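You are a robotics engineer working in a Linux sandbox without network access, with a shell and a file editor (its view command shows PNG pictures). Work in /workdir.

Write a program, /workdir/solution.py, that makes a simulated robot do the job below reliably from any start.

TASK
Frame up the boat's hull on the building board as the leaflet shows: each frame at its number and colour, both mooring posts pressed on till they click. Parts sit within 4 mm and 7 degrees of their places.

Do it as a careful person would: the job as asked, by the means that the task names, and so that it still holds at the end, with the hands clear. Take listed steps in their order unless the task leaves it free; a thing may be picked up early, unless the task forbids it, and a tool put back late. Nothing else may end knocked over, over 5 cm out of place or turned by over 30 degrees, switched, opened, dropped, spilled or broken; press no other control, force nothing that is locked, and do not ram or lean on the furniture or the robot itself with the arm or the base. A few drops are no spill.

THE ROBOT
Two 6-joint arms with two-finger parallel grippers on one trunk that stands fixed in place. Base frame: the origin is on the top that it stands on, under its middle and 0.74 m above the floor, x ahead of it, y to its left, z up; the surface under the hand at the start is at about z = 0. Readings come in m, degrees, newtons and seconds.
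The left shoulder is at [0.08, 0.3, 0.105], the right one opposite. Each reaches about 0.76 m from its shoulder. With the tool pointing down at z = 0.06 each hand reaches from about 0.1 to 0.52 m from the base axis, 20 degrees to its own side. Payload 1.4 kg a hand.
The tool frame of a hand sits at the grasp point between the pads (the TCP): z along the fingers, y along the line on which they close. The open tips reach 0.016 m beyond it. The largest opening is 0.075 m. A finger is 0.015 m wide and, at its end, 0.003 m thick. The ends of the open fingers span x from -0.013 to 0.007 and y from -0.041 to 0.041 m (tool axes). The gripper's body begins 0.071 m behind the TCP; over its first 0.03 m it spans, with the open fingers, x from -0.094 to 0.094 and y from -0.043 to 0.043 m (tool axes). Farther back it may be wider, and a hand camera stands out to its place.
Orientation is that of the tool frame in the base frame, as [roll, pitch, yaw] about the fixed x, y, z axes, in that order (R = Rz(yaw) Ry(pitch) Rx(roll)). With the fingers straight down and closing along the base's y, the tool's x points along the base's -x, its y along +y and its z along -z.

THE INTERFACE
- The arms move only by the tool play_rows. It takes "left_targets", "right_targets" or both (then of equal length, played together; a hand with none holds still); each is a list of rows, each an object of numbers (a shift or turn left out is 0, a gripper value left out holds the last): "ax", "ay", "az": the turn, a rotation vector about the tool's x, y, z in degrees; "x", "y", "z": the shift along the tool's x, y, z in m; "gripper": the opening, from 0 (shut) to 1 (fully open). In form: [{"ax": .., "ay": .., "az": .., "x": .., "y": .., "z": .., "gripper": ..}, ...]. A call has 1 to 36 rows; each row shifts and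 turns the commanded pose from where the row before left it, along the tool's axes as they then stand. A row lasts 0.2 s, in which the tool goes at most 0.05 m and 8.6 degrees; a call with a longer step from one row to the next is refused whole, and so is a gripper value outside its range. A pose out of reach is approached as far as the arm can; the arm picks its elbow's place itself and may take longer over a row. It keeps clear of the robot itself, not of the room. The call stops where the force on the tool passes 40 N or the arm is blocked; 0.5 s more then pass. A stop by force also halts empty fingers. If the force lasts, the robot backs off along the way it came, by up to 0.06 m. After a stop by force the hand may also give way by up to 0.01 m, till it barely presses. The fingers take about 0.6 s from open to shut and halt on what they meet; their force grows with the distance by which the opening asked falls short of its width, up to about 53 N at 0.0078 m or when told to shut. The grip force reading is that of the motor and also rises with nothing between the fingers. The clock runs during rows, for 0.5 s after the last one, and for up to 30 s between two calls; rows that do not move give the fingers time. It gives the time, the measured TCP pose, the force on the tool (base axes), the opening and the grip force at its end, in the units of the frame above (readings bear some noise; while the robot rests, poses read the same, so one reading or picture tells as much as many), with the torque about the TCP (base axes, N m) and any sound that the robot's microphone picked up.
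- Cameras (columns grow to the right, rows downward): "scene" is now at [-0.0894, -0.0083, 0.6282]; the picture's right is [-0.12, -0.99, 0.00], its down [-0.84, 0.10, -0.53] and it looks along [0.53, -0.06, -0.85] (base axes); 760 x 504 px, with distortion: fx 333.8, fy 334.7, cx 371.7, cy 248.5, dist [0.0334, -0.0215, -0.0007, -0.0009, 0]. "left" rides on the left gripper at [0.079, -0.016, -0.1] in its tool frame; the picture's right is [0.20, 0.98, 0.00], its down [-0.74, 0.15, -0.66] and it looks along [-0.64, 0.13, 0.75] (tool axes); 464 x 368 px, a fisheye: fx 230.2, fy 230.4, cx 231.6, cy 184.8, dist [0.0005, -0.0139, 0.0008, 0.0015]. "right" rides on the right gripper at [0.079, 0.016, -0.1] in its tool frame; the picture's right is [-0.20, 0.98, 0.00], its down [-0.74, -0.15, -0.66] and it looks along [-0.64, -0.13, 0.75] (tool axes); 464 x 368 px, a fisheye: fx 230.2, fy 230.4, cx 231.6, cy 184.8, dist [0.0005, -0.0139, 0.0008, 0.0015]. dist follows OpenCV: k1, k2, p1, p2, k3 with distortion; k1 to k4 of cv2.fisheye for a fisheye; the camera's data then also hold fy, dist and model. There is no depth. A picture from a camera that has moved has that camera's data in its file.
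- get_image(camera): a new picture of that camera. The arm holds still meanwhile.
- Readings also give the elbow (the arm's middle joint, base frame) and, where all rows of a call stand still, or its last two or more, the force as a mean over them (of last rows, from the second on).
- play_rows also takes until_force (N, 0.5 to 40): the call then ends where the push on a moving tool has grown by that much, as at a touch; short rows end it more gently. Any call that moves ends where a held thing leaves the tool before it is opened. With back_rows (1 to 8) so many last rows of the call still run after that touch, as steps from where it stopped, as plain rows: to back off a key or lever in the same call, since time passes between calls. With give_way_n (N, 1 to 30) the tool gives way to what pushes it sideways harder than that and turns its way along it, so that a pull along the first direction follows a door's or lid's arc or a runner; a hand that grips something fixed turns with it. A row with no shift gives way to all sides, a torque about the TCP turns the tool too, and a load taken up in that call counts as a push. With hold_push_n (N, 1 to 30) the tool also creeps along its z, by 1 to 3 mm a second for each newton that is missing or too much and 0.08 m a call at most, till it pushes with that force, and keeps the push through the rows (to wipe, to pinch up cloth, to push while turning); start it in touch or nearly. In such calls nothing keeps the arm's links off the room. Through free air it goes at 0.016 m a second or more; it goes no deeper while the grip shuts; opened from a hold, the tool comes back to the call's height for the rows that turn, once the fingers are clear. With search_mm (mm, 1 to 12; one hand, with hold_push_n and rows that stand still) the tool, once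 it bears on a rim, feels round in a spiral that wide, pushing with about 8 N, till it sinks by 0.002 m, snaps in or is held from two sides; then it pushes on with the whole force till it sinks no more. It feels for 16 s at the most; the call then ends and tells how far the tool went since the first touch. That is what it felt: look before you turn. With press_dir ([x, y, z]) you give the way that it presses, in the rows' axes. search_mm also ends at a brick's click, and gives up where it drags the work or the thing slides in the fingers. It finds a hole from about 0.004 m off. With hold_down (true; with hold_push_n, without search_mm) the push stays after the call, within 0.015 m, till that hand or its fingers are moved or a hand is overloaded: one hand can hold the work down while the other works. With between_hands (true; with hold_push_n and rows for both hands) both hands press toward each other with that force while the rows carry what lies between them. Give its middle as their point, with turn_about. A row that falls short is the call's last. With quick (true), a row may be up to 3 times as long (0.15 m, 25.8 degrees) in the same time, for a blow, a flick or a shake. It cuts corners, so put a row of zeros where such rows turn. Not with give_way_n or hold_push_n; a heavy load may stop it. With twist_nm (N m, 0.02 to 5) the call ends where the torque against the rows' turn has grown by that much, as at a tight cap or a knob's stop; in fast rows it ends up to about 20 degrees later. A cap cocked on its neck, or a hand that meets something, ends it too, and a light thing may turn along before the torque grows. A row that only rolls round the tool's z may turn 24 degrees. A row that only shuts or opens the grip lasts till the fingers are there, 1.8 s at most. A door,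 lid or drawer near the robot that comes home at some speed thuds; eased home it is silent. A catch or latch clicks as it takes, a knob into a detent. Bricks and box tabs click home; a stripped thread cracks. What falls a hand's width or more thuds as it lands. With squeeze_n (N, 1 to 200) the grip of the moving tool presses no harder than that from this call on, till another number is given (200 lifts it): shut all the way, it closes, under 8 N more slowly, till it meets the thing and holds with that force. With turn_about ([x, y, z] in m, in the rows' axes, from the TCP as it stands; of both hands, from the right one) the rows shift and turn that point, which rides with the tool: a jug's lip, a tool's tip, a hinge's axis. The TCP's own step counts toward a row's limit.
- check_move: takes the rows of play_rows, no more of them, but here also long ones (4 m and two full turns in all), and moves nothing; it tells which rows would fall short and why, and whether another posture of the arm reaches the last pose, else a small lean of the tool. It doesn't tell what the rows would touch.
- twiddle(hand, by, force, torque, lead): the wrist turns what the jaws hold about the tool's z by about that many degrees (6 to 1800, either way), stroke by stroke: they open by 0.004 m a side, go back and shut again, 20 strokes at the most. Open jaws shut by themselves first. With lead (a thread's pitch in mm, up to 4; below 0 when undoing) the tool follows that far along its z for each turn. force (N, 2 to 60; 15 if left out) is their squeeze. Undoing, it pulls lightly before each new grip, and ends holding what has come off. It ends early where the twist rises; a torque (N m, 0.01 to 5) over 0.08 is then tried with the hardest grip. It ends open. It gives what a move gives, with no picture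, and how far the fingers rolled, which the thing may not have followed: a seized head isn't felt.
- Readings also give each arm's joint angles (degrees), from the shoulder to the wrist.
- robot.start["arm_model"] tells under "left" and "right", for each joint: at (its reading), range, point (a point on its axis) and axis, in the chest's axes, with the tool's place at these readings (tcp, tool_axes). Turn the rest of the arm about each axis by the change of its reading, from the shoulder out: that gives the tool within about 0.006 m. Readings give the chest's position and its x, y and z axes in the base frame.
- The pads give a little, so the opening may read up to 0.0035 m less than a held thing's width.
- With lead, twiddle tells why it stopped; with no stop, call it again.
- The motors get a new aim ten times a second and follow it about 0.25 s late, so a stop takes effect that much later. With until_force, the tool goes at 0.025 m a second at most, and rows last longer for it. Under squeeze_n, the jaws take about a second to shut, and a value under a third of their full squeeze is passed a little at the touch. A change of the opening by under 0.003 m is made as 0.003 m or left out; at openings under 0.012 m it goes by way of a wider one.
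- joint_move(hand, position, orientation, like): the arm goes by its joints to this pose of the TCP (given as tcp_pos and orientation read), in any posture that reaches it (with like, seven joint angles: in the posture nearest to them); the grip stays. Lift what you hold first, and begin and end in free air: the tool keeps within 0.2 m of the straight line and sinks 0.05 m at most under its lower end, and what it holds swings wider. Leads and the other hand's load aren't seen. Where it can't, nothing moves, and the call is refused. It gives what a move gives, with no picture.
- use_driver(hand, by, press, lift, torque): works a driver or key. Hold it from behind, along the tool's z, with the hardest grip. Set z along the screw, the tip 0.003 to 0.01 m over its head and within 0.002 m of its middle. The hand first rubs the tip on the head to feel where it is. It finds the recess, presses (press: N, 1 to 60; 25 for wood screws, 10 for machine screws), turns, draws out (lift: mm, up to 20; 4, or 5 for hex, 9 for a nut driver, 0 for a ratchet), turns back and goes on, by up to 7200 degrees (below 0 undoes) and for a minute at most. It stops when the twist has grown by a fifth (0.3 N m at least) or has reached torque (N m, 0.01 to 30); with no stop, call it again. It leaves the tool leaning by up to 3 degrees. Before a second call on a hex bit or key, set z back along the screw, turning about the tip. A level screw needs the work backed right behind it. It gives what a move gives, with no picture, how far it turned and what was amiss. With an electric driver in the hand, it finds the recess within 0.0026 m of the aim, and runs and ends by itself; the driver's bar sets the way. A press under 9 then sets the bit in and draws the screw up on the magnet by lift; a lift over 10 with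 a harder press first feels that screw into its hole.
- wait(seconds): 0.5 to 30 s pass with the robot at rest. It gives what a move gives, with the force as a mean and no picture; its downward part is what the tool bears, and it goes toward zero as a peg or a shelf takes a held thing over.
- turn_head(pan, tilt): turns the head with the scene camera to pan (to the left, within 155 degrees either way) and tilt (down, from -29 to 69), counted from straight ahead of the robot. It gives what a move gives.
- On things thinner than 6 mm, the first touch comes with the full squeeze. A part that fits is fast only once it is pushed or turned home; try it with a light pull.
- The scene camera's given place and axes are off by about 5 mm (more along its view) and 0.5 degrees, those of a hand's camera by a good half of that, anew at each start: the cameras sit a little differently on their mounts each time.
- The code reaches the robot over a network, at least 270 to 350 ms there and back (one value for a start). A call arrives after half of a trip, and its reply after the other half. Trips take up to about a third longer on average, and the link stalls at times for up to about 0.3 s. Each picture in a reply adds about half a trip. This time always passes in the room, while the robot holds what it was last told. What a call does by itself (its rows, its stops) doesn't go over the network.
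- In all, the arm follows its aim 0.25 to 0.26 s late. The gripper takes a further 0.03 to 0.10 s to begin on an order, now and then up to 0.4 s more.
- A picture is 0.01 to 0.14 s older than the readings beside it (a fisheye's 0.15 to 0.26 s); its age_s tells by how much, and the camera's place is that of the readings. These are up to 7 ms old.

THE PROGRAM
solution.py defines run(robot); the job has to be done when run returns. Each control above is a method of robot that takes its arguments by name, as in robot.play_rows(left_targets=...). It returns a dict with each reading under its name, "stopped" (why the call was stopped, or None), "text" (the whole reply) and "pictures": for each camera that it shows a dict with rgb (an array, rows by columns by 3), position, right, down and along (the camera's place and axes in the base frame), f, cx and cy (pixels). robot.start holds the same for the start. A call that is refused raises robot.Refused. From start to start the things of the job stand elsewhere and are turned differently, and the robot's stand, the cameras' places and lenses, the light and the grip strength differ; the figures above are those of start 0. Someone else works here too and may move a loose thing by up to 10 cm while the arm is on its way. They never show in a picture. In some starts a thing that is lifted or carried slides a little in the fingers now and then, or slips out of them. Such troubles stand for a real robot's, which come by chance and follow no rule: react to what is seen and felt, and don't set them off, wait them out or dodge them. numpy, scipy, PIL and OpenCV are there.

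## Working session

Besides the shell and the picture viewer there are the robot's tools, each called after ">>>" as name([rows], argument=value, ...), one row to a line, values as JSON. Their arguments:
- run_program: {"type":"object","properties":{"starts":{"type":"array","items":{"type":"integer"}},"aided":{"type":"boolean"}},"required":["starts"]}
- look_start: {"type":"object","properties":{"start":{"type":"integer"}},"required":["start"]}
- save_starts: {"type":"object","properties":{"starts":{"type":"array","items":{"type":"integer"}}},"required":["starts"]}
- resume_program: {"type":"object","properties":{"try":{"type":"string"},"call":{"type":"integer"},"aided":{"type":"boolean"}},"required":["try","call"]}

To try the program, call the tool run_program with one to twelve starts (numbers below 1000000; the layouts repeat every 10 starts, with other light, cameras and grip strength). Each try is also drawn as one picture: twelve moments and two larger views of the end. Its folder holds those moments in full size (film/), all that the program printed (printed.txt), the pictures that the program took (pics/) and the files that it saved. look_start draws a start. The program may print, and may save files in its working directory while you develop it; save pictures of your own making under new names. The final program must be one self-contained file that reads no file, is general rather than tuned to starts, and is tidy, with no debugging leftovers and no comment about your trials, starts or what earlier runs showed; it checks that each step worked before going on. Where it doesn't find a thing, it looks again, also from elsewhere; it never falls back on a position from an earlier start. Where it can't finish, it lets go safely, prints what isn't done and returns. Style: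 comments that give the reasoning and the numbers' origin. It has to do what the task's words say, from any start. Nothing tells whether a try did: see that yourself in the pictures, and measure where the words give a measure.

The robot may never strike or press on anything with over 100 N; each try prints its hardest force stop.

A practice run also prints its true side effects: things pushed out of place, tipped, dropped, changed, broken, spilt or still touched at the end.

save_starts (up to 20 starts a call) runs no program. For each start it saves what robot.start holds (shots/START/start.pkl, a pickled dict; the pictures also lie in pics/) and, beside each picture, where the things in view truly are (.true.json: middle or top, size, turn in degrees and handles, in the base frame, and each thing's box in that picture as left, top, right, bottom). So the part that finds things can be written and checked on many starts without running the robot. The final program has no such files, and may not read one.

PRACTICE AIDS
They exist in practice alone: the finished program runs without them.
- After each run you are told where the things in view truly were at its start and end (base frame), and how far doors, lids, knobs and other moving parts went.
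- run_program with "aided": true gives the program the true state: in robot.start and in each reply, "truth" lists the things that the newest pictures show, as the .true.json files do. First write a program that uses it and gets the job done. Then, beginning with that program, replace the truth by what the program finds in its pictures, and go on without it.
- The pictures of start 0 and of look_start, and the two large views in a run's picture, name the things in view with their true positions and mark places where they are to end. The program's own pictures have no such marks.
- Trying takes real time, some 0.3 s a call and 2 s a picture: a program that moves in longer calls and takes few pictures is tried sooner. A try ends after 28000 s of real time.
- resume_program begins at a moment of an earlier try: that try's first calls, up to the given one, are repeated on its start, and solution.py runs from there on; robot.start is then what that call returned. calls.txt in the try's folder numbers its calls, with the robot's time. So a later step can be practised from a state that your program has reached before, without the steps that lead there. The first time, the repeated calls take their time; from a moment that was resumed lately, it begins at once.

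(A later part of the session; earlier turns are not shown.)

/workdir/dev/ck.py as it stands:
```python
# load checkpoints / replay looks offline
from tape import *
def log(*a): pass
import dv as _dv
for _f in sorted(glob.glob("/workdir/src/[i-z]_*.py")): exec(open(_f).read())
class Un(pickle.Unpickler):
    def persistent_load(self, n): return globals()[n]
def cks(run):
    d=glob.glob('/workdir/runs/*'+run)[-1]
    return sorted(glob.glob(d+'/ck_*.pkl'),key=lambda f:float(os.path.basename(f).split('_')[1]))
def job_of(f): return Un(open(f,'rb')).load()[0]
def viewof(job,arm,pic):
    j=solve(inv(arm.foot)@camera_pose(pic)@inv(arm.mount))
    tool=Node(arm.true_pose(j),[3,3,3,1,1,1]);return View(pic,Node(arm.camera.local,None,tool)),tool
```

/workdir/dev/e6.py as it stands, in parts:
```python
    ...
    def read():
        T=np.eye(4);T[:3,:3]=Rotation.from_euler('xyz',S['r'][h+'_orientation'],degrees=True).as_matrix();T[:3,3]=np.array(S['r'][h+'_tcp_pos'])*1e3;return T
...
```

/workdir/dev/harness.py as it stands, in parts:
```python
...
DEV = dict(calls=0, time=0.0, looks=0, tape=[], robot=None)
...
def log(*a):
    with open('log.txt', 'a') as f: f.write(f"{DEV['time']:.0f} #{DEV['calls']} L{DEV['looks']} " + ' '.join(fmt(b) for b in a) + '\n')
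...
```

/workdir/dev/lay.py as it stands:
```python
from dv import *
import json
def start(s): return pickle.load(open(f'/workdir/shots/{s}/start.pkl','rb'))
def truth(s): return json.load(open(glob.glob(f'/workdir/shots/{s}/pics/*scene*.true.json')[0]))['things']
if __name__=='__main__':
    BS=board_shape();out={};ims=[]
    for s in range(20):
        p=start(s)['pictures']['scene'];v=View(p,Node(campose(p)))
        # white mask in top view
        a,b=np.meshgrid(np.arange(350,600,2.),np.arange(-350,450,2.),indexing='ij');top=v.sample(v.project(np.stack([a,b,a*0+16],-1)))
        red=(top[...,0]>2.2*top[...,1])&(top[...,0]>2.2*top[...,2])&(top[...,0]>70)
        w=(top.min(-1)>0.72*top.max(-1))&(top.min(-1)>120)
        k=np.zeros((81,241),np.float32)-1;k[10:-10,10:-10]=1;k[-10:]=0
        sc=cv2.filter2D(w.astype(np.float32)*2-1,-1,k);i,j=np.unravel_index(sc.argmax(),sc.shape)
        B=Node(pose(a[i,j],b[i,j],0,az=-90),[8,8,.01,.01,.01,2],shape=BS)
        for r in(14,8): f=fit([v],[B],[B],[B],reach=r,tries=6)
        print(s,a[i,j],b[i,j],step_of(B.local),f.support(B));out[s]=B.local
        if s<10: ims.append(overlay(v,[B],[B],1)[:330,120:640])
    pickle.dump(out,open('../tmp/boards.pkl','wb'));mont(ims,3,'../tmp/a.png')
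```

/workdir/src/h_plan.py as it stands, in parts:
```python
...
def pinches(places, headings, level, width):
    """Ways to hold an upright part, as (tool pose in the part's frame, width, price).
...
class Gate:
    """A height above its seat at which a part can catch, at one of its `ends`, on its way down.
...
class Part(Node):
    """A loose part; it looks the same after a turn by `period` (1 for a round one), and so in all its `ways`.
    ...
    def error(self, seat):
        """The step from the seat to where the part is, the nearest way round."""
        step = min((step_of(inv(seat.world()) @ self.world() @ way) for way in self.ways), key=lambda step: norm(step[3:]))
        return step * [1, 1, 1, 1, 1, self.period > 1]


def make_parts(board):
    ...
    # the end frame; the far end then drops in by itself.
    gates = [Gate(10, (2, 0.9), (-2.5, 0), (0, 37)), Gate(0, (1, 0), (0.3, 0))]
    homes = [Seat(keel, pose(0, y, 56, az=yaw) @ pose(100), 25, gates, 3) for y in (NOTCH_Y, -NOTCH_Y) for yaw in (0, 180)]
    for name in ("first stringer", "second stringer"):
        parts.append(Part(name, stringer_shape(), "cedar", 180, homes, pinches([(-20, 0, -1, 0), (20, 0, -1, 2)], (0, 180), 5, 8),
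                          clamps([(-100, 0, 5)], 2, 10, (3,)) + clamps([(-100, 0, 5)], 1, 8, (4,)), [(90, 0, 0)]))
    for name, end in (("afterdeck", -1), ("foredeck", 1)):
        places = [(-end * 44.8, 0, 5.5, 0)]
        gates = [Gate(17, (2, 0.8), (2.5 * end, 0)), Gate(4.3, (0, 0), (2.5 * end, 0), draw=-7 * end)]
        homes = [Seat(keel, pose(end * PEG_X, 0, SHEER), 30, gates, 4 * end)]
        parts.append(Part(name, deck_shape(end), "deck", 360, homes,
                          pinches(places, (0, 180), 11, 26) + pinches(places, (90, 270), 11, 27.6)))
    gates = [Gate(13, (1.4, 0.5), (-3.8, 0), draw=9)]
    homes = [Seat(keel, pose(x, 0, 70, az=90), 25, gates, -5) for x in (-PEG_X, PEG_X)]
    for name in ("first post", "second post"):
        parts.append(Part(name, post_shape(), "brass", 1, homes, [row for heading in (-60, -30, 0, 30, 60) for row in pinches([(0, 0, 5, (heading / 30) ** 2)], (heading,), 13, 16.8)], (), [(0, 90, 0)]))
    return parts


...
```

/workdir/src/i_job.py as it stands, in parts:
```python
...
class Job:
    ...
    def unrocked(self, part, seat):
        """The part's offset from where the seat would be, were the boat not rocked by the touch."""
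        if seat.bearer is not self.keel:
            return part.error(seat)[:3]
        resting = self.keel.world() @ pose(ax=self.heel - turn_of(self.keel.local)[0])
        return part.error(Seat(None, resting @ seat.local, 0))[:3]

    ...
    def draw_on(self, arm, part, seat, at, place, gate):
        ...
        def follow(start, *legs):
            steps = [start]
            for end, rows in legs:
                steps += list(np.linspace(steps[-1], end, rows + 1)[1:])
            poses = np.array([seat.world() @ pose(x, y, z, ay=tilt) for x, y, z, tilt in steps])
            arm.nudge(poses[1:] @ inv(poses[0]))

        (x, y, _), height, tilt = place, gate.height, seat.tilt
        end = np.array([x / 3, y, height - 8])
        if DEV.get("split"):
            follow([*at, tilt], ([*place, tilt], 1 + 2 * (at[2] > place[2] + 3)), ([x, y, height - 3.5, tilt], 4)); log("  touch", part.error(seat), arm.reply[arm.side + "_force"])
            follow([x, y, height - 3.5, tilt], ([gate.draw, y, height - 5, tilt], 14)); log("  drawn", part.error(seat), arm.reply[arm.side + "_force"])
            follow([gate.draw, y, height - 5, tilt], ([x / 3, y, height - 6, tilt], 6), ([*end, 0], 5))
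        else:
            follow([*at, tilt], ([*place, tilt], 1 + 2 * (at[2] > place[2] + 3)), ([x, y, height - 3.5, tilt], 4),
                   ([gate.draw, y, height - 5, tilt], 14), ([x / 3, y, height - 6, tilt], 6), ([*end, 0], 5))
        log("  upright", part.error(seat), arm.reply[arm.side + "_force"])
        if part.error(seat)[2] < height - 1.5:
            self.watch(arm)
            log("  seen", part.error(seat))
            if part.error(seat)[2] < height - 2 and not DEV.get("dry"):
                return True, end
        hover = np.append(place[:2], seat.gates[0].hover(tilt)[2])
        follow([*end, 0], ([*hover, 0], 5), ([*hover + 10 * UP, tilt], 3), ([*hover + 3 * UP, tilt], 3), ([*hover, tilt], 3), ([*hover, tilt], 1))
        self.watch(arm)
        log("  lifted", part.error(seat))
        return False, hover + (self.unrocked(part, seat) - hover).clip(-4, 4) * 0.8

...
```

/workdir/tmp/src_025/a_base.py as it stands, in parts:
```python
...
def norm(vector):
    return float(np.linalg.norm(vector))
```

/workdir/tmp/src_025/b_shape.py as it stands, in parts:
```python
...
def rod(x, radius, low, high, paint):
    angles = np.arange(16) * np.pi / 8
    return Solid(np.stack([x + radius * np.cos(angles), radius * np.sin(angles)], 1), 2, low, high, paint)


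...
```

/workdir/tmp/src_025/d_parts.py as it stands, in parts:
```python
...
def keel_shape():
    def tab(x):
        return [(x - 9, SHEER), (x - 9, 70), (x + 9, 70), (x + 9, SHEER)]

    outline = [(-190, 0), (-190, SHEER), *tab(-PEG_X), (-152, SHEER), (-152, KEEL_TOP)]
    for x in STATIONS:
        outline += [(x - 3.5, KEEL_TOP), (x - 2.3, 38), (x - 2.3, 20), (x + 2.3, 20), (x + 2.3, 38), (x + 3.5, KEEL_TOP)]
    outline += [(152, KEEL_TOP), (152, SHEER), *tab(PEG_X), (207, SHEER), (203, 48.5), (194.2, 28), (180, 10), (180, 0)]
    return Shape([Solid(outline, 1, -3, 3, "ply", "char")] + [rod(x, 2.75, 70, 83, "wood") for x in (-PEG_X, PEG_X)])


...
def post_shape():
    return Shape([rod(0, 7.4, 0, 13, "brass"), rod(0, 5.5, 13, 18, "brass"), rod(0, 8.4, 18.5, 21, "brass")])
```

```bash
cd /workdir; cat src/c_vision.py src/e_kin.py
```

```text
# ---------------------------------------------------------------- seeing
# Every thing is a small 3D model.  Its pose is found by laying the model's edges
# on the picture's edges, which is good to a fraction of a pixel.

class Node:
    """A frame whose pose (in its parent, or the room) is known only roughly."""

    def __init__(self, local, doubt=None, parent=None, shape=None):
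        self.parent, self.shape = parent, shape
        self.expect(local, doubt)

    def expect(self, local, doubt=None):
        """`doubt` is a covariance, or the six standard deviations of a step."""
        self.local, self.prior = local.copy(), local.copy()
        if doubt is not None:
            self.doubt = np.diag(np.square(doubt)) if np.ndim(doubt) == 1 else doubt

    def surprise(self):
        step = step_of(inv(self.prior) @ self.local)
        return step @ np.linalg.solve(self.doubt, step)

    def world(self):
        return self.local if self.parent is None else self.parent.world() @ self.local

    def chain(self):
        return [self] + ([] if self.parent is None else self.parent.chain())


class View:
    """A picture with its lens, taken from the frame `node` (x right, y down, z along)."""

    def __init__(self, picture, node):
        self.node = node
        self.rgb = np.asarray(picture["rgb"], np.float32)
        self.focal = np.array([picture["f"], picture.get("fy", picture["f"])], float)
        self.centre = np.array([picture["cx"], picture["cy"]], float)
        self.dist = np.array(picture.get("dist", np.zeros(5)), float)
        self.fisheye = picture.get("model") == "fisheye"
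        self.smooth = cv2.GaussianBlur(self.rgb, (0, 0), 0.6)
        self.size = np.array(self.rgb.shape[1::-1])

    def lens(self, points):
        """Pixels of points given in the camera's frame."""
        k = self.dist
        if self.fisheye:
            radius = np.hypot(points[..., 0], points[..., 1]) + 1e-9
            angle = np.arctan2(radius, points[..., 2])
            s = np.minimum(angle, 1.6) ** 2
            scale = angle * (1 + s * (k[0] + s * (k[1] + s * (k[2] + s * k[3])))) / radius
            return points[..., :2] * scale[..., None] * self.focal + self.centre
        depth = np.maximum(points[..., 2], 1e-3)
        x, y = points[..., 0] / depth, points[..., 1] / depth
        s = np.minimum(x * x + y * y, 2.5)
        scale = 1 + s * (k[0] + s * (k[1] + s * k[4]))
        flat = np.stack([x * scale + 2 * k[2] * x * y + k[3] * (s + 2 * x * x),
                         y * scale + 2 * k[3] * x * y + k[2] * (s + 2 * y * y)], -1)
        return flat * self.focal + self.centre

    def project(self, points):
        return self.lens(apply(inv(self.node.world()), points))

    def rays(self, pixels):
        """Unit directions in the room of the given pixels (the lens undone by iteration)."""
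        wanted = (np.asarray(pixels, float) - self.centre) / self.focal
        flat = wanted.copy()
        for _ in range(5):
            radius = np.linalg.norm(flat, axis=-1, keepdims=True) + 1e-9
            angle = radius if self.fisheye else np.arctan(radius)
            local = np.concatenate([flat * np.sin(angle) / radius, np.cos(angle)], -1)
            flat += wanted - (self.lens(local) - self.centre) / self.focal
        return local @ self.node.world()[:3, :3].T

    def on_level(self, pixels, height):
        rays, eye = self.rays(pixels), self.node.world()[:3, 3]
        return eye + rays * ((height - eye[2]) / np.minimum(rays[..., 2:], -1e-3))

    def inside(self, pixels, rim=4):
        good = ((pixels > rim) & (pixels < self.size - 1 - rim)).all(-1)
        if self.fisheye:  # the image circle ends at 60 degrees
            good &= np.linalg.norm((pixels - self.centre) / self.focal, axis=-1) < 1.04 - rim / 230
        return good

    def sample(self, pixels, image=None):
        grid = pixels.astype(np.float32)
        return cv2.remap(self.smooth if image is None else image, grid[..., 0], grid[..., 1],
                         cv2.INTER_CUBIC, borderMode=cv2.BORDER_REPLICATE)


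def cast(eye, rays, bodies):
    """What each ray meets first: its distance, the paint and the solid's identity."""
    depth = np.where(rays[:, 2] < 0, (eye[2] + 0.5) / np.maximum(-rays[:, 2], 1e-6), 1e6)
    paint = np.full(len(rays), TABLE)
    owner = np.zeros(len(rays), np.int64)
    for body in bodies:
        back = inv(body.world())
        start, way = apply(back, eye), rays @ back[:3, :3].T
        way = np.where(np.abs(way) < 1e-9, 1e-9, way)
        near, far = body.shape.bounds(start, way)
        some = np.nonzero((near < far) & (far > 0) & (near < depth))[0]
        if not len(some):
            continue
        for index, solid in enumerate(body.shape.solids):
            hit = solid.hit(start, way[some])
            first = hit < depth[some]
            depth[some[first]] = hit[first]
            paint[some[first]] = solid.paint_at(start + way[some[first]] * hit[first, None])
            owner[some[first]] = id(body) + index
    return depth, paint, owner


def colour_match(one, other, paint_one, paint_other):
    """How well (0 to 1) the colours on an edge's two sides suit the paints expected there.

    Ratios of colours do not depend on the camera's cast, and hue ratios not on shade."""
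    seen = np.log(one + 10) - np.log(other + 10)
    wanted = (PAINT_LOG[paint_one] - PAINT_LOG[paint_other])[:, None]
    seen_light, wanted_light = seen.mean(-1), wanted.mean(-1)
    seen_hue, wanted_hue = seen - seen_light[..., None], wanted - wanted_light[..., None]
    size = np.linalg.norm(wanted_hue, axis=-1)
    shade = np.abs(seen_light - wanted_light)  # shaded faces also look warmer
    hue_error = np.linalg.norm(seen_hue - wanted_hue, axis=-1) / (0.12 + 0.5 * size + 0.15 * shade)
    light_error = shade / np.where(size > 0, 0.65 + 0.1 * np.abs(wanted_light), 1.0)
    return np.exp(-0.5 * (hue_error ** 2 + light_error ** 2))


class Edges:
    """The model edges that one view should show, and the picture's edges near each."""

    def __init__(self, view, targets, bodies, reach, spacing=3.0):
        self.view, self.targets = view, targets
        eye = view.node.world()[:3, 3]
        columns = [self.outline(index, body, eye, spacing) for index, body in enumerate(targets)]
        which, local, place, pixel, normal, owner, outer = map(np.concatenate, zip(*columns))
        distance = np.linalg.norm(place - eye, axis=1)
        keep = np.nonzero(cast(eye, unit(place - eye), bodies)[0] > distance - 0.2)[0]
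        beside = [cast(eye, view.rays(pixel[keep] + side * 1.8 * normal[keep]), bodies) for side in (1, -1)]
        own = [hit[2] == owner[keep] for hit in beside]
        # An edge counts where its solid shows beside it and nothing nearer crowds it.
        crowded = [~mine & (hit[0] < distance[keep] - 12) for mine, hit in zip(own, beside)]
        good = np.where(outer[keep], own[0] != own[1], own[0] & own[1]) & ~crowded[0] & ~crowded[1]
        keep = keep[good]
        self.which, self.local = which[keep], local[keep]
        self.pixel, self.normal = pixel[keep], normal[keep]
        self.paints = [hit[1][good] for hit in beside]
        self.search(reach)

    def outline(self, index, body, eye, spacing):
        shape, frame, view = body.shape, body.world(), self.view
        sight = apply(inv(frame), eye) - shape.points
        front = (shape.faces * sight[:, None]).sum(-1) > 0
        outer = front[:, 0] != front[:, 1]
        some = np.nonzero(outer | (front[:, 0] & shape.sharp))[0]
        place = apply(frame, shape.points[some])
        pixel = view.project(place)
        along = view.project(apply(frame, shape.points[some] + shape.along[some] * 0.1)) - pixel
        # Thin the points out to about one for every few pixels of edge.
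        covered = np.cumsum(np.minimum(np.linalg.norm(along, axis=1) * 10 * shape.pitch[some] / spacing, 1))
        good = view.inside(pixel) & (np.diff(np.floor(covered), prepend=0) > 0)
        some, along = some[good], unit(along[good])
        probe = place[good] + shape.faces[some].sum(1) @ frame[:3, :3].T * 0.03
        return (np.full(len(some), index), shape.points[some], probe, pixel[good],
                along[:, ::-1] * [1, -1], id(body) + shape.solid[some], outer[some])

    def search(self, reach):
        """Rate every edge that the picture has within `reach` pixels across each model edge."""
        self.offsets = np.arange(-reach - 2, reach + 2.01, 0.5)
        self.place = self.quality = np.zeros((len(self.pixel), 1))
        if not len(self.pixel) or not reach:
            return
        line = self.pixel[:, None] + self.offsets[:, None] * self.normal[:, None]
        along = self.normal[:, None, ::-1] * [1, -1]
        colour = np.maximum(sum(self.view.sample(line + k * along) for k in (-1, 0, 1)) / 3, 0)
        slope = np.linalg.norm(colour[:, 2:] - colour[:, :-2], axis=-1)
        before, middle, after = slope[:, 2:-4], slope[:, 3:-3], slope[:, 4:-2]
        peak = (middle >= before) & (middle > after) & self.view.inside(line[:, 4:-4], 3)
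        fine = 0.25 * (after - before) / np.maximum(2 * middle - before - after, 1e-6)
        match = colour_match(colour[:, 8:], colour[:, :-8], *self.paints)
        contrast = middle / (np.linalg.norm(colour[:, 4:-4], axis=-1) * 0.05 + 3)
        quality = peak * match * contrast ** 2 / (1 + contrast ** 2)
        quality[self.paints[0] == self.paints[1]] *= 0.6  # grain and shade look like such edges
        best = np.argsort(-quality, axis=1)[:, :2 + int(reach) // 2]
        self.place = np.take_along_axis(self.offsets[4:-4] + np.clip(fine, -0.3, 0.3), best, 1)
        self.quality = np.take_along_axis(quality, best, 1)

    def linearise(self, free):
        """How far each model edge has moved across itself, and its slope by each free step."""
        place = np.zeros_like(self.local)
        for index, body in enumerate(self.targets):
            place[self.which == index] = apply(body.world(), self.local[self.which == index])
        pixel = self.view.project(place)
        slope = np.stack([((self.view.project(place + 0.01 * axis) - pixel) * self.normal).sum(1) * 100
                          for axis in np.eye(3)], 1)
        jacobian = np.zeros((len(place), 6 * len(free)))
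        for k, node in enumerate(free):
            sign = np.array([node in body.chain() for body in self.targets], float)
            sign = sign[self.which] - (node in self.view.node.chain())
            frame = node.world()
            twist = np.cross(place - frame[:3, 3], slope) * DEG
            jacobian[:, 6 * k:6 * k + 6] = np.hstack([slope @ frame[:3, :3], twist @ frame[:3, :3]]) * sign[:, None]
        return ((pixel - self.pixel) * self.normal).sum(1), jacobian

    def agreement(self, moved, width):
        return self.quality * np.exp(-0.5 * ((self.place - moved[..., None]) / width) ** 2)


EDGE_NOISE = 1.2  # px; more than a single point's scatter, since neighbours err alike


def settle(sets, free, widths):
    """Gauss-Newton steps with each point drawn to the edges near it; returns the information."""
    stiffness = block_diag(*[np.linalg.inv(node.doubt) for node in free])
    for width in widths:
        information = stiffness.copy()
        pull = -stiffness @ np.concatenate([step_of(inv(node.prior) @ node.local) for node in free])
        for edges in sets:
            moved, jacobian = edges.linearise(free)
            share = edges.agreement(moved, width)
            share *= edges.quality.clip(0, 0.5) * 2 / (share.sum(1, keepdims=True) + 0.08)
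            scaled = jacobian / max(EDGE_NOISE, width) ** 2
            information += scaled.T @ (jacobian * share.sum(1)[:, None])
            pull += scaled.T @ (share * (edges.place - moved[:, None])).sum(1)
        for node, step in zip(free, np.linalg.solve(information, pull).reshape(-1, 6)):
            node.local = node.local @ pose(*step)
    return information


def merit(sets, free, width=1.0):
    """The edges' agreement with the picture, less the price of leaving the expected poses."""
    total = sum(edges.agreement(edges.linearise([])[0], width).max(1).sum() for edges in sets)
    return total - sum(node.surprise() for node in free)


def fit(views, targets, bodies, free, reach=None, tries=3):
    """Move the `free` nodes till the `targets` lie on the pictures; `bodies` may hide them."""
    root = block_diag(*[np.linalg.cholesky(node.doubt) for node in free])
    if reach is None:  # as far as the doubts let most of the edges stray
        strays = np.vstack([Edges(view, targets, bodies, 0, 8.0).linearise(free)[1] @ root for view in views])
        reach = int(np.clip(2.5 * np.percentile([0, *np.linalg.norm(strays, axis=1)], 85), 5, 32))
    sets = [Edges(view, targets, bodies, reach, 4.0) for view in views]
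    # Draw poses from the doubts and start from the best, lest a wrong edge catch the model.
    draws = np.random.default_rng(0).normal(size=(1500, len(root))) * np.linspace(0, 1.5, 1500)[:, None]
    score = -0.5 * (draws ** 2).sum(1)
    draws = draws @ root.T
    for edges in sets:
        table = np.stack([edges.agreement(np.full(len(edges.pixel), at), 1 + reach / 8).max(1)
                          for at in edges.offsets], 1)
        column = (edges.linearise(free)[1] @ draws.T - edges.offsets[0]) * 2 + 0.5
        score += np.take_along_axis(table, column.astype(int).clip(0, table.shape[1] - 1), 1).sum(0)
    start, results = [node.local for node in free], []
    for index in [0, *np.argsort(-score)[:tries]]:
        for node, local, step in zip(free, start, draws[index].reshape(-1, 6)):
            node.local = local @ pose(*step)
        settle(sets, free, [1 + reach / 5, 1 + reach / 8, 2, 1.5, 1.2])
        results.append((merit(sets, free), [node.local for node in free]))
    for node, local in zip(free, max(results, key=lambda result: result[0])[1]):
        node.local = local
    if reach > 15:  # after so long a way, other edges are in sight
        return fit(views, targets, bodies, free, 10, tries)
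    for near, widths in ((5, [2, 1.5, 1.2]), (3, [1.2, 0.9, 0.8, 0.8])):
        sets = [Edges(view, targets, bodies, near) for view in views]
        information = settle(sets, free, widths)
    return Fit(sets, free, information)


class Fit:
    """The outcome of a fit: how well each target is borne out, and how sure each pose is."""

    def __init__(self, sets, free, information):
        self.sets, self.free = sets, free
        self.covariance = np.linalg.inv(information)
        self.which = np.concatenate([edges.which for edges in sets])
        self.agreed = np.concatenate([edges.agreement(edges.linearise([])[0], 1.0).max(1) for edges in sets])
        self.telling = np.concatenate([edges.paints[0] != edges.paints[1] for edges in sets])

    def support(self, *bodies):
        """Share of the bodies' edges between two paints that the picture shows, and their number."""
        mine = np.isin(self.which, [self.sets[0].targets.index(body) for body in bodies]) & self.telling
        return float((self.agreed[mine] > 0.15).sum() / max(mine.sum(), 1)), int(mine.sum())

    def spread(self, node):
        k = 6 * self.free.index(node)
        return self.covariance[k:k + 6, k:k + 6]


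# ---------------------------------------------------------------- the arms' geometry
# Link sizes are from robot.start["arm_model"].  The joints are pan, shoulder, elbow
# (0 when straight), wrist pitch, wrist side and roll.  All of this works on stacks of poses.

UPPER_ARM, FOREARM, WRIST = 264.0, 252.24, 74.0
SHOULDER, GRASP_POINT = np.array([20.0, 0.0, 105.0]), np.array([44.0, 0.0, 166.3])
JOINT_LOW = np.array([-148, -88, 10, -74, -88, -118.0])
JOINT_HIGH = np.array([148, 118, 161, 101.7, 88, 118.0])
DOWN = pose(ay=180)


def spin(axis, angles):
    angles = np.asarray(angles, float) * DEG
    i, j = (axis + 1) % 3, (axis + 2) % 3
    result = np.tile(np.eye(4), angles.shape + (1, 1))
    result[..., i, i] = result[..., j, j] = np.cos(angles)
    result[..., j, i], result[..., i, j] = np.sin(angles), -np.sin(angles)
    return result


def pointing(heading, pitch):
    """The tool's turn with the camera opposite `heading`, and the fingers `pitch` ahead of down."""
    return spin(2, heading) @ spin(1, -np.asarray(pitch, float)) @ DOWN


def links(joints):
    """Frames of the shoulder, elbow, wrist, wrist's side joint and tool, seen from the arm's foot."""
    q = np.moveaxis(np.asarray(joints, float), -1, 0)
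    shoulder = spin(2, q[0]) @ pose(*SHOULDER) @ spin(1, q[1])
    elbow = shoulder @ pose(z=UPPER_ARM) @ spin(1, q[2])
    wrist = elbow @ pose(z=FOREARM) @ spin(1, q[3])
    side = wrist @ pose(z=WRIST) @ DOWN @ spin(0, q[4])
    return shoulder, elbow, wrist, side, side @ spin(2, q[5]) @ DOWN @ pose(*GRASP_POINT)


def solve(tools):
    """Joints for tool poses seen from the arm's foot; the elbow is straight where they are too far."""
    centre = tools[..., :3, 3] - tools[..., :3, :3] @ GRASP_POINT
    pan = np.arctan2(centre[..., 1], centre[..., 0]) / DEG
    rest = spin(2, -pan) @ tools @ DOWN
    lean = np.arctan2(rest[..., 0, 2], rest[..., 2, 2]) + np.pi
    out = np.hypot(centre[..., 0], centre[..., 1]) - SHOULDER[0] - WRIST * np.sin(lean)
    up = centre[..., 2] - SHOULDER[2] - WRIST * np.cos(lean)
    elbow = np.arccos(np.clip((out ** 2 + up ** 2 - UPPER_ARM ** 2 - FOREARM ** 2) / (2 * UPPER_ARM * FOREARM), -1, 1))
    shoulder = np.arctan2(out, up) - np.arctan2(FOREARM * np.sin(elbow), UPPER_ARM + FOREARM * np.cos(elbow))
    return np.stack([pan * DEG, shoulder, elbow, lean - shoulder - elbow, np.arcsin(np.clip(-rest[..., 1, 2], -1, 1)),
                     np.arctan2(rest[..., 1, 0], rest[..., 1, 1])], -1) / DEG


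def leeway(joints):
    """Degrees to the nearest joint limit."""
    return np.minimum(joints - JOINT_LOW, JOINT_HIGH - joints).min(-1)
```

```bash
cd /workdir; cp -r src tmp/src_029; python3 - <<'E'
import re
def sub(f,a,b):
    s=open(f).read(); assert s.count(a)==1,(f,a,s.count(a)); open(f,'w').write(s.replace(a,b))
sub('src/d_parts.py','[rod(0, 7.4, 0, 13, "brass"), rod(0, 5.5, 13, 18, "brass"), rod(0, 8.4, 18.5, 21, "brass")]','[rod(0, 7.9, 0, 12.1, "brass"), rod(0, 5, 12.1, 18.7, "brass"), rod(0, 9.05, 18.7, 21.25, "brass")]')
sub('src/d_parts.py','70, 83, "wood"','70, 81.5, "wood"')
sub('src/h_plan.py','Gate(17, (2, 0.8)','Gate(15.5, (2, 0.8)')
sub('src/h_plan.py','gates = [Gate(13, (1.4, 0.5), (-3.8, 0), draw=9)]','gates = [Gate(11.5, (1.4, 0.6), (-0.8, 0), draw=5)]')
sub('src/h_plan.py','''        parts.append(Part(name, post_shape(), "brass", 1, homes, [row for heading in (-60, -30, 0, 30, 60) for row in pinches([(0, 0, 5, (heading / 30) ** 2)], (heading,), 13, 16.8)], (), [(0, 90, 0)]))''',
'''        parts.append(Part(name, post_shape(), "brass", 1, homes, grips, (), [(0, 90, 0)]))''')
sub('src/h_plan.py','''    for name in ("first post", "second post"):''','''    grips = [row for heading in range(-60, 61, 30) for row in pinches([(0, 0, 5, (heading / 30) ** 2)], (heading,), 13, 16)]
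    for name in ("first post", "second post"):''')
s=open('src/i_job.py').read()
a=s.index('        if DEV.get("split"):'); b=s.index('        log("  upright"')
s=s[:a]+'''        follow([*at, tilt], ([*place, tilt], 1 + 2 * (at[2] > place[2] + 3)), ([x, y, height - 4, tilt], 4),
               ([gate.draw, y, height - 5, tilt], 14), ([x / 3, y, height - 6, tilt], 6), ([*end, 0], 5))
'''+s[b:]
s=s.replace('''if part.error(seat)[2] < height - 2 and not DEV.get("dry"):''','''if part.error(seat)[2] < height - 2 and norm(self.unrocked(part, seat)[:2]) < 4:''')
open('src/i_job.py','w').write(s)
E
cat dev/hook_draw.py; cat dev/pl.sh; cat lg.sh; cat dev/b1.py; ls dev runs | tr '\n' ' '; W=150 ./lg.sh runs/029_start14 6 "first post" | head -90
```

```text
# experiment: statistics of draw_on
_draw = Job.draw_on
def draw_on(self, arm, part, seat, at, place, gate):
    n = DEV[part.name] = DEV.get(part.name, 0) + 1
    DEV['dry'] = DEV['split'] = n <= (7 if part in self.posts else 3)
    if n > 14: raise Mishap('enough')
    log(' TRIAL', part.name, n, place, part.error(seat))
    return _draw(self, arm, part, seat, at, place, gate)
Job.draw_on = draw_on
_build = Job.build
def build(self):
    self.steps[3] = []
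    _build(self)
Job.build = build
cd /workdir/dev; python3 p4.py "$1" 0 1 2 3 4 > ../tmp/p1.txt 2>&1 & python3 p4.py "$1" 5 6 7 8 9 > ../tmp/p2.txt 2>&1; wait; cat ../tmp/p1.txt ../tmp/p2.txt
#!/bin/bash
# lg.sh RUN [maxindent] [from-regex] : compact log
d=$(ls -d /workdir/runs/*$1 | tail -1); n=${2:-4}
awk -v n=$n -v f="${3:-.}" '$0~f{on=1} on&&/^[0-9]+ #/{s=$0; sub(/^[0-9]+ #[0-9]+ L[0-9]+ /,"",s); match(s,/^ */); if (RLENGTH<=n && s!~/^CHECKP/) {if (RLENGTH==0) print; else print $3 s}}' $d/log.txt | sed 's/-0\.0\b/0/g; s/\b0\.0\b/0/g; s/  */ /g' | cut -c1-${W:-170}
import re,sys,glob
for run in sys.argv[1:]:
    L=open(glob.glob('/workdir/runs/*'+run)[-1]+'/log.txt').read().split('\n');print('==',run)
    for l in L:
        if 'PLAN' in l: plan=' '.join(l.split()[4:]).split('[');n=0;pk=0;t0=int(l.split()[0]);first=None
        if 'closed' in l: off=l.split('off')[1]
        if 'watch' in l: palm=l.split('palm')[1];sup=l.split('watch')[1].split()[0];first=first or palm
        if 'STUCK' in l: n+=1
        if 'peck' in l or 'hover' in l: pk+=1
        if ' down ' in l: print(plan[0],'t',int(l.split()[0])-t0,'st',n,'pk',pk,sup,'palm',palm,'down',l.split('down')[1])
dev: L.py Z.py a14.py a4.py b1.py cam.py ck.py dry.py dv.py e1.py e10.py e2.py e3.py e4.py e5.py e6.py e7.py e8.py e9.py f2.py f3.py f4.py harness.py hook1.py hook_draw.py hook_feel.py hook_peck.py hook_tilt.py k0.py kin.py lay.py m_arm.py m_arm2.py m_bed.py m_board.py m_deck.py m_fing.py m_fing2.py m_frame.py m_keel.py m_str.py mont.py p1.py p2.py p3.py p4.py pk.py pl.sh plot.py q1.py q2.py show.py sv.py t1.py t10.py t11.py t2.py t3.py t4.py t5.py t6.py t7.py t8.py t9.py tape.py xlib.py  runs: 002_start8 003_start4 004_start4 005_start14 006_start14 007_start14 008_start14 008_start23 009_start14 010_start14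 010_start23 011_start0 011_start1 011_start2 011_start3 011_start4 011_start5 011_start6 011_start7 011_start8 011_start9 012_start14 013_start14 014_start14 015_start12 015_start14 016_start12 016_start14 017_start12 017_start14 018_start12 018_start14 019_start12 019_start14 020_start12 020_start14 020_start16 020_start21 021_start14 022_start14 023_start14 024_start14 025_start14 026_start14 027_start14 028_start14 029_start14 ls: cannot access '/workdir/runs/*runs/029_start14': No such file or directory
awk: fatal: cannot open file `/log.txt' for reading: No such file or directory
```

```bash
cd /workdir; W=150 ./lg.sh 029_start14 6 "PLAN.*post" | grep -v "lag\|watch\|sight" | cut -c1-130 | head -120; cat dev/p4.py
```

```text
1243 #689 L268 PLAN second post left home 15 [0.9 0 12.6] 2.13
L270 over [-0.7 -1.0 -2.8]
L271 over [1.0 -0.2 1.1]
1258 #697 L271 closed 14.90 off [-0.5 -1.0 -1.1 0.1 0 0]
L273 hover [-4.2 -4.3 8.2 -0.5 -1.3 0]
L274 hover [-0.59 -0.85 0.87 -0.09 -0.24 0.00]
L275 peck [-0.1 0.5 1.7 0 0 0] [0 0.5 1.7]
L276 peck [1.2 0.3 2.3 -0.2 -0.3 0] [1.3 0.3 2.3]
L277 peck [-0.9 0.8 -1.0 -0.1 -0.1 0] [-0.59 0.81 -1.00]
L278 peck [-0.02 0.59 -0.05 -0.03 0.08 0.00] [0.08 0.59 -0.04]
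L278 TRIAL second post 1 [-3.8 0 15.0] [-3.8 0.6 15.0 0 -4.9 0]
L278 touch [-1.9 -0.2 13.5 -0.2 -5.6 0] [2.5, -1.1, 8.4]
L278 drawn [0.2 2.1 12.7 0.1 -3.9 0] [-7.3, 1.9, 7.9]
L278 upright [-0.8 1.4 12.1 0.2 -1.4 0] [-4.7, 2.2, 8.4]
L279 lifted [-4.6 -0.2 13.4 -0.6 -4.6 0]
L279 STUCK [-4.6 -0.2 13.4 -0.6 -4.6 0]
L280 peck [0.5 -0.4 2.2 -0.6 -0.3 0] [0.5 -0.4 2.2]
L281 peck [-0.49 -0.27 -0.79 -0.60 0.40 -0.00] [-0.38 -0.27 -0.78]
L281 TRIAL second post 2 [-3.8 -0.2 15.0] [-4.3 -0.5 14.2 -0.6 -4.6 0]
L281 touch [-4.1 -0.4 9.1 -0.6 -4.6 0] [3.0, -2.1, 1.0]
L281 drawn [-0.6 1.0 7.8 -0.2 -3.0 0] [-8.0, 1.2, -1.4]
L281 upright [-1.9 0.6 6.1 -0.5 -0.4 0] [-6.0, 1.3, -0.9]
L282 seen [-3.7 -0.7 6.8 -0.3 -1.6 0]
L283 lifted [-6.7 -0.5 13.8 -0.5 -5.8 0]
L283 STUCK [-6.7 -0.5 13.8 -0.5 -5.8 0]
L284 peck [0.8 -0.9 2.6 -0.7 -0.1 0] [0.7 -0.9 2.6]
L285 peck [-0.3 -0.7 -1.8 -0.6 0.4 0] [-0.2 -0.7 -1.8]
L286 peck [-0.42 -0.53 -0.65 -0.72 0.40 -0.00] [-0.33 -0.53 -0.65]
L287 peck [0.6 -0.6 1.2 -0.8 -0.2 0] [0.8 -0.6 1.2]
L287 TRIAL second post 3 [-3.7 0 15.0] [-3.1 -0.6 16.2 -0.8 -5.2 0]
L287 touch [-3.6 -0.7 9.2 -0.8 -5.1 0] [3.2, -1.1, 0.9]
L287 drawn [-0.9 -0.6 9.5 -0.7 -3.8 0] [-7.6, 0.7, -1.0]
L287 upright [-1.9 -0.5 6.0 -1.0 -0.9 0] [-5.9, 1.2, -3.4]
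L288 seen [-3.6 -0.5 6.1 -1.0 -1.8 0]
L289 lifted [-4.4 1.7 14.2 -0.8 -4.4 0]
L289 STUCK [-4.4 1.7 14.2 -0.8 -4.4 0]
L290 peck [0.2 0.8 1.2 -0.8 0.2 0] [0.3 0.8 1.2]
L291 peck [0 -0.3 1.1 -0.9 -0.1 0] [0.1 -0.3 1.1]
L291 TRIAL second post 4 [-3.8 0.1 15.0] [-3.8 -0.2 16.1 -0.9 -5.1 0]
L291 touch [-2.9 -0.1 10.2 -0.9 -5.0 0] [2.6, -0.5, 1.0]
L291 drawn [-0.1 1.3 9.0 -0.5 -3.6 0] [-6.9, 0.4, 0.3]
L291 upright [-1.1 0.8 5.6 -0.2 -0.8 0] [-5.3, 1.1, -2.5]
L292 seen [-3.6 -0.7 5.1 -0.3 -1.7 0]
L293 lifted [-4.8 0.1 13.6 -0.5 -4.8 0]
L293 STUCK [-4.8 0.1 13.6 -0.5 -4.8 0]
L294 peck [-1.1 -0.5 -0.5 -0.6 0.3 0] [-0.99 -0.53 -0.50]
L295 peck [0.9 -1.1 2.1 -0.6 -0.4 0] [1.0 -1.1 2.1]
L296 peck [0.1 -0.8 -1.1 -0.7 0.4 0] [0.2 -0.8 -1.1]
L297 peck [-0.1 -0.7 -1.7 -0.6 0.3 0] [0.1 -0.7 -1.7]
L297 TRIAL second post 5 [-4.0 0.3 15.0] [-4.1 -0.4 13.3 -0.6 -4.7 0]
L297 touch [-4.2 -0.4 9.2 -0.6 -4.8 0] [4.0, -1.6, 0.8]
L297 drawn [-0.9 -0.2 9.8 -0.8 -3.1 0] [-6.9, 1.0, -0.5]
L297 upright [-1.8 -0.3 7.5 -0.9 -0.4 0] [-5.7, 1.3, -1.5]
L298 seen [-4.0 -0.6 8.5 -0.8 -1.1 0]
L299 lifted [-2.7 1.8 14.6 -0.6 -4.4 0]
L299 STUCK [-2.7 1.8 14.6 -0.6 -4.4 0]
L300 peck [-0.41 0.68 -0.37 -0.61 0.85 -0.00] [-0.41 0.68 -0.37]
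L301 peck [0.8 0.3 2.3 -0.7 0.2 0] [0.8 0.3 2.3]
L301 TRIAL second post 6 [-4.0 0.5 15.0] [-3.2 0.8 17.3 -0.7 -4.8 0]
L301 touch [-1.8 1.1 13.6 -0.7 -5.5 0] [1.8, -0.3, 7.3]
L301 drawn [0.6 3.0 12.6 -0.3 -3.9 0] [-6.8, 0.9, 6.8]
L301 upright [-0.3 2.6 12.3 -0.5 -1.1 0] [-5.0, 1.3, 7.3]
L302 lifted [-3.7 0.3 14.3 -0.6 -4.7 0]
L302 STUCK [-3.7 0.3 14.3 -0.6 -4.7 0]
L302 TRIAL second post 7 [-4.2 0.3 15.0] [-3.7 0.3 14.3 -0.6 -4.7 0]
L302 touch [-3.3 -0.2 10.9 -0.8 -4.6 0] [2.9, -0.6, 1.2]
L302 drawn [-0.3 1.3 9.6 -0.4 -3.1 0] [-7.3, 0.3, -0.8]
L302 upright [-1.3 1.4 6.5 -0.6 -0.1 0] [-5.6, 0.8, -1.5]
L303 seen [-3.8 -0.6 7.1 -0.6 -1.2 0]
L304 lifted [-3.8 0.4 14.0 -0.8 -4.5 0]
L304 STUCK [-3.8 0.4 14.0 -0.8 -4.5 0]
L305 peck [0.7 -0.1 1.7 -0.8 -0.2 0] [0.9 -0.1 1.7]
L305 TRIAL second post 8 [-3.9 -1.2 15.0] [-3.2 -1.3 16.7 -0.8 -5.2 0]
L305 upright [-1.7 0.7 7.9 -0.3 -0.5 0] [-5.2, 2.5, -1.8]
L306 seen [-3.9 -0.7 8.0 -0.2 -1.0 0]
L306 TEXT ['heard: snap']
L306 press 3 [-4.3 -0.9 2.5 -0.4 -1.3 0] [0.1, -1.1, 13.5]
L306 down [-4.6 -1.4 2.8 -0.4 -1.3 0]
1445 #791 L307 RESULT second post [-0.7 -0.3 0.9 -0.4 1.2 0]
1445 #792 L307 PLAN first post left stop 15 [0.9 0 12.6] 10.01
L309 over [-4.0 -1.5 -5.0]
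L310 over [0.88 -0.97 -0.03]
1463 #800 L310 closed 14.90 off [-0.8 0.3 -3.2 0.4 -0.1 -0.1]
1478 #807 L311 MISHAP the first post is not where it was seen
1492 #813 L311 found first post 0.57 [327.6 -41.2 0]
1492 #813 L311 PLAN first post right home 25 [0.3 0 13.4] 1.53
L313 over [-3.4 -1.4 -3.4]
L314 over [-0.59 0.14 0.04]
1515 #824 L314 closed 14.90 off [0.7 1.7 -0.8 -0.2 0.2 -0.1]
L316 hover [2.3 -2.0 8.5 0 -0.5 0]
L317 hover [-0.93 0.29 0.24 0.17 -0.09 -0.00]
L317 TRIAL first post 1 [-3.8 0 15.0] [-4.7 0.3 17.2 0.2 -5.1 0]
L317 touch [-3.7 0.1 11.4 0.1 -5.3 0] [2.8, 1.7, 1.4]
L317 drawn [9.8 -0.2 10.2 0.2 -5.8 0] [-4.0, -1.7, -1.8]
L317 upright [6.2 0.5 8.3 -0.2 -2.7 0] [-3.6, -0.9, -1.0]
L318 seen [7.6 2.4 8.7 0.1 -1.6 0]
L319 lifted [-4.4 0.8 14.2 0.1 -5.2 0]
L319 STUCK [-4.4 0.8 14.2 0.1 -5.2 0]
L320 peck [0 1.2 0.4 0.2 -0.4 0] [0.3 1.2 0.5]
L321 peck [-0.47 0.87 0.14 0.28 -0.53 -0.00] [-0.11 0.87 0.15]
L322 peck [-0.39 0.78 -0.16 0.28 -0.75 -0.00] [-0.01 0.78 -0.14]
L323 peck [-1.3 -0.1 -0.6 0.2 -0.1 0] [-0.92 -0.05 -0.54]
L323 TRIAL first post 2 [-3.7 -0.2 15.0] [-5.0 -0.3 14.4 0.2 -5.1 0]
L323 touch [-4.0 -0.3 11.4 0.2 -5.3 0] [1.8, 1.1, 1.9]
L323 drawn [9.5 1.0 9.7 0.3 -5.8 0] [-3.5, -1.5, -1.7]
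L323 upright [5.1 0.7 8.3 -0.1 -2.4 0] [-3.3, -0.7, -1.4]
L324 seen [7.7 0.6 9.5 -0.3 -1.6 0]
L325 lifted [-1.6 -0.1 13.2 0.4 -3.8 0]
L325 STUCK [-1.6 -0.1 13.2 0.4 -3.8 0]
L326 peck [2.1 -0.3 0.6 0.4 1.0 0] [0.69 -0.27 0.53]
L326 TRIAL first post 3 [-3.5 0.1 15.0] [-1.4 -0.2 15.6 0.4 -4.0 0]
L326 touch [-0.5 0.1 11.0 0.4 -4.4 0] [2.5, 0.8, 0.4]
L326 drawn [2.4 -1.7 8.3 0 -2.8 0] [-6.3, -1.4, -0.9]
L326 upright [1.2 -1.0 7.6 -0.2 -0.3 0] [-4.1, -0.8, -1.9]
L327 seen [-3.0 0.6 8.6 -0.2 -2.6 0]
L328 lifted [-5.8 0.8 14.5 0.2 -6.2 0]
L328 STUCK [-5.8 0.8 14.5 0.2 -6.2 0]
L328 TRIAL first post 4 [-3.6 0.6 15.0] [-5.8 0.8 14.5 0.2 -6.2 0]
L328 touch [-5.1 -0.2 11.9 0 -6.2 0] [1.8, -0.1, 4.6]
L328 drawn [-0.6 -1.1 10.2 -0.4 -5.2 0] [-7.5, -1.4, 5.4]
# offline planner run on the ten layouts (survey cached)
from ck import *
from sv import L11
from lay import start
import time
class R: pass
def mkjob(s):
    r=R();r.start=start(s);job=Job(r);f=f'../tmp/sv{s}.pkl'
    p=L11(s)[3]['pic'];job.overview=lambda pan=0:Search(View(p,Node(campose(p))))
    if not os.path.exists(f):
        job.survey()
        pickle.dump(([b.local for b in [job.board,job.stand]+job.racks],[(q.local,None if q.seat is None else job.slots.index(q.seat) if q in job.frames else -1,None if q.seat is None else (q.seat.local,q.seat.rise)) for q in job.parts],job.room.gaps),open(f,'wb'))
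        return mkjob(s)
    B,P,job.room.gaps=pickle.load(open(f,'rb'))
    for b,l in zip([job.board,job.stand]+job.racks,B): b.local=l
    job.room.bodies=[job.board,job.stand]+job.racks
    for q,(l,k,st) in zip(job.parts,P):
        if k is None: continue
        q.rest_in(job.slots[k] if k>=0 else Seat(job.stand if q is job.keel or q in job.stringers else None,*st),on_table(1,1));job.room.bodies.append(q)
    return job
if __name__=='__main__':
  groups=eval(sys.argv[1])
  for s in map(int,sys.argv[2:]):
    job=mkjob(s);t0=time.time();out=[]
    for g,group in enumerate(job.steps):
        while True:
            todo=[p for p in group if not p.done and p.seat]
            if not todo: break
            if g not in groups:
                for p in todo: p.rest_in(job.vacant(p,p.homes)[0],on_table(1,1));p.done=True
                continue
            m=job.choose(todo)
            if m is None:
                out.append('NONE:'+','.join(p.name for p in todo))
                for p in todo: p.rest_in(job.vacant(p,p.homes)[0],on_table(1,1));p.done=True
                continue
            part,m=m;job.last=part;arm,seat=m.arm,m.seat
            q=arm.joints_for(seat.world()@m.hold);pit=np.arccos(-(seat.world()@m.hold)[2,2])/DEG
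            out.append(f"{part.name.replace('frame ','f')[:5]}:{arm.side[0]}{'' if seat in part.homes else '>'}{m.price:.0f}/p{pit:.0f}e{q[2]:.0f}")
            part.rest_in(seat,on_table(1,1));part.done=seat in part.homes
    print(s,step_of(job.board.local)[:2].round(),f'{time.time()-t0:.0f}s',' '.join(out),flush=True)
```

```bash
cd /workdir; for r in 020_start14 020_start21 029_start14; do grep CHECKP runs/$r/log.txt | sed -n '1p;$p'; ls -l --time-style=full-iso runs/$r/pics | sed -n '2p;$p' | cut -c30-; stat -c '%w %y' runs/$r/log.txt; done; ps aux --sort=-%cpu | head -5 | cut -c1-150; du -sh runs; df -h . | tail -1
```

```text
60 #22 L14 CHECKPOINT call 22 cpu 13.38
878 #498 L198 CHECKPOINT call 498 cpu 55.38
75 1970-01-01 00:00:00.000000000 +0000 000_left.json
49 1970-01-01 00:00:00.000000000 +0000 601_right.png
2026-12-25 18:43:00.775498911 +0000 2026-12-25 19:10:37.393438965 +0000
62 #22 L14 CHECKPOINT call 22 cpu 13.63
782 #408 L151 CHECKPOINT call 408 cpu 50.30
74 1970-01-01 00:00:00.000000000 +0000 000_left.json
01 1970-01-01 00:00:00.000000000 +0000 455_right.png
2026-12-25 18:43:13.819499461 +0000 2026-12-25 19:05:02.987554680 +0000
0 #574 L227 CHECKPOINT call 574 cpu 1.68
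1478 #808 L311 CHECKPOINT call 808 cpu 30.06
75 1970-01-01 00:00:00.000000000 +0000 635_right.json
64 1970-01-01 00:00:00.000000000 +0000 979_right.png
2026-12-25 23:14:53.596186959 +0000 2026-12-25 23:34:42.820719379 +0000
USER       PID %CPU %MEM    VSZ   RSS TTY      STAT START   TIME COMMAND
root         1  0.2  0.3  66028 13776 ?        S<Ll 15:33   1:22 /process_api --firecracker-init --addr 0.0.0.0:2024 --max-ws-buffer-size 32768 --bloc
root      5011  0.2  0.0      0     0 ?        I    19:44   0:34 [kdamond.0]
root      6154  0.0  0.0      0     0 ?        I    21:46   0:01 [kworker/1:0-virtio_vsock]
3.0G	runs
/dev/vda        252G  4.6G   77G   6% /
```

```bash
cd /workdir; for d in runs/011_start* runs/020_start* runs/019* runs/023* runs/022* runs/029*; do echo $d $(ls $d/pics | grep -c png) pics $(wc -l < $d/calls.txt) calls $(tail -1 $d/calls.txt | cut -c1-40) $(stat -c '%w' $d/tape.pkl $d/log.txt 2>/dev/null| head -1| cut -c12-19) $(stat -c '%y' $d/tape.pkl $d/log.txt 2>/dev/null| head -1 | cut -c12-19); done; ls runs/020_start14/pics | head -30 | tr '\n' ' '
```

```text
runs/011_start0 11 pics 21 calls 21 27.5 s get_image
runs/011_start1 11 pics 21 calls 21 29.8 s get_image
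runs/011_start2 11 pics 21 calls 21 29.8 s get_image
runs/011_start3 11 pics 21 calls 21 30.1 s get_image
runs/011_start4 11 pics 21 calls 21 28.9 s get_image
runs/011_start5 11 pics 21 calls 21 28.4 s get_image
runs/011_start6 11 pics 21 calls 21 28.2 s get_image
runs/011_start7 11 pics 21 calls 21 28.1 s get_image
runs/011_start8 11 pics 21 calls 21 29.3 s get_image
runs/011_start9 11 pics 21 calls 21 29.6 s get_image
runs/020_start12 104 pics 316 calls 316 635.2 s play_rows 18:42:42 19:00:28
runs/020_start14 212 pics 546 calls 546 963.4 s get_image 18:42:35 19:10:37
runs/020_start16 34 pics 93 calls 93 203.3 s play_rows 18:42:41 18:48:20
runs/020_start21 145 pics 408 calls 408 784.4 s play_rows 18:42:42 19:05:02
runs/019_start12 3 pics 102 calls 102 274.5 s play_rows 18:33:21 18:37:46
runs/019_start14 3 pics 102 calls 102 263.2 s play_rows 18:33:17 18:37:30
runs/023_start14 64 pics 616 calls 616 1085.2 s get_image 19:47:16 19:56:28
runs/022_start14 0 pics 446 calls 446 784.6 s play_rows 19:46:03 19:46:03
runs/029_start14 121 pics 912 calls 912 1692.8 s play_rows 23:14:49 23:34:46
000_left.json 000_left.png 000_right.json 000_right.png 000_scene.json 000_scene.png 006_scene.json 006_scene.png 013_left.json 013_left.png 015_left.json 015_left.png 018_left.json 018_left.png 024_right.json 024_right.png 026_right.json 026_right.png 029_right.json 029_right.png 032_right.json 032_right.png 035_right.json 035_right.png 038_right.json 038_right.png 040_right.json 040_right.png 047_right.json 047_right.png ls: cannot access 'runs/022_start14/pics': No such file or directory
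```

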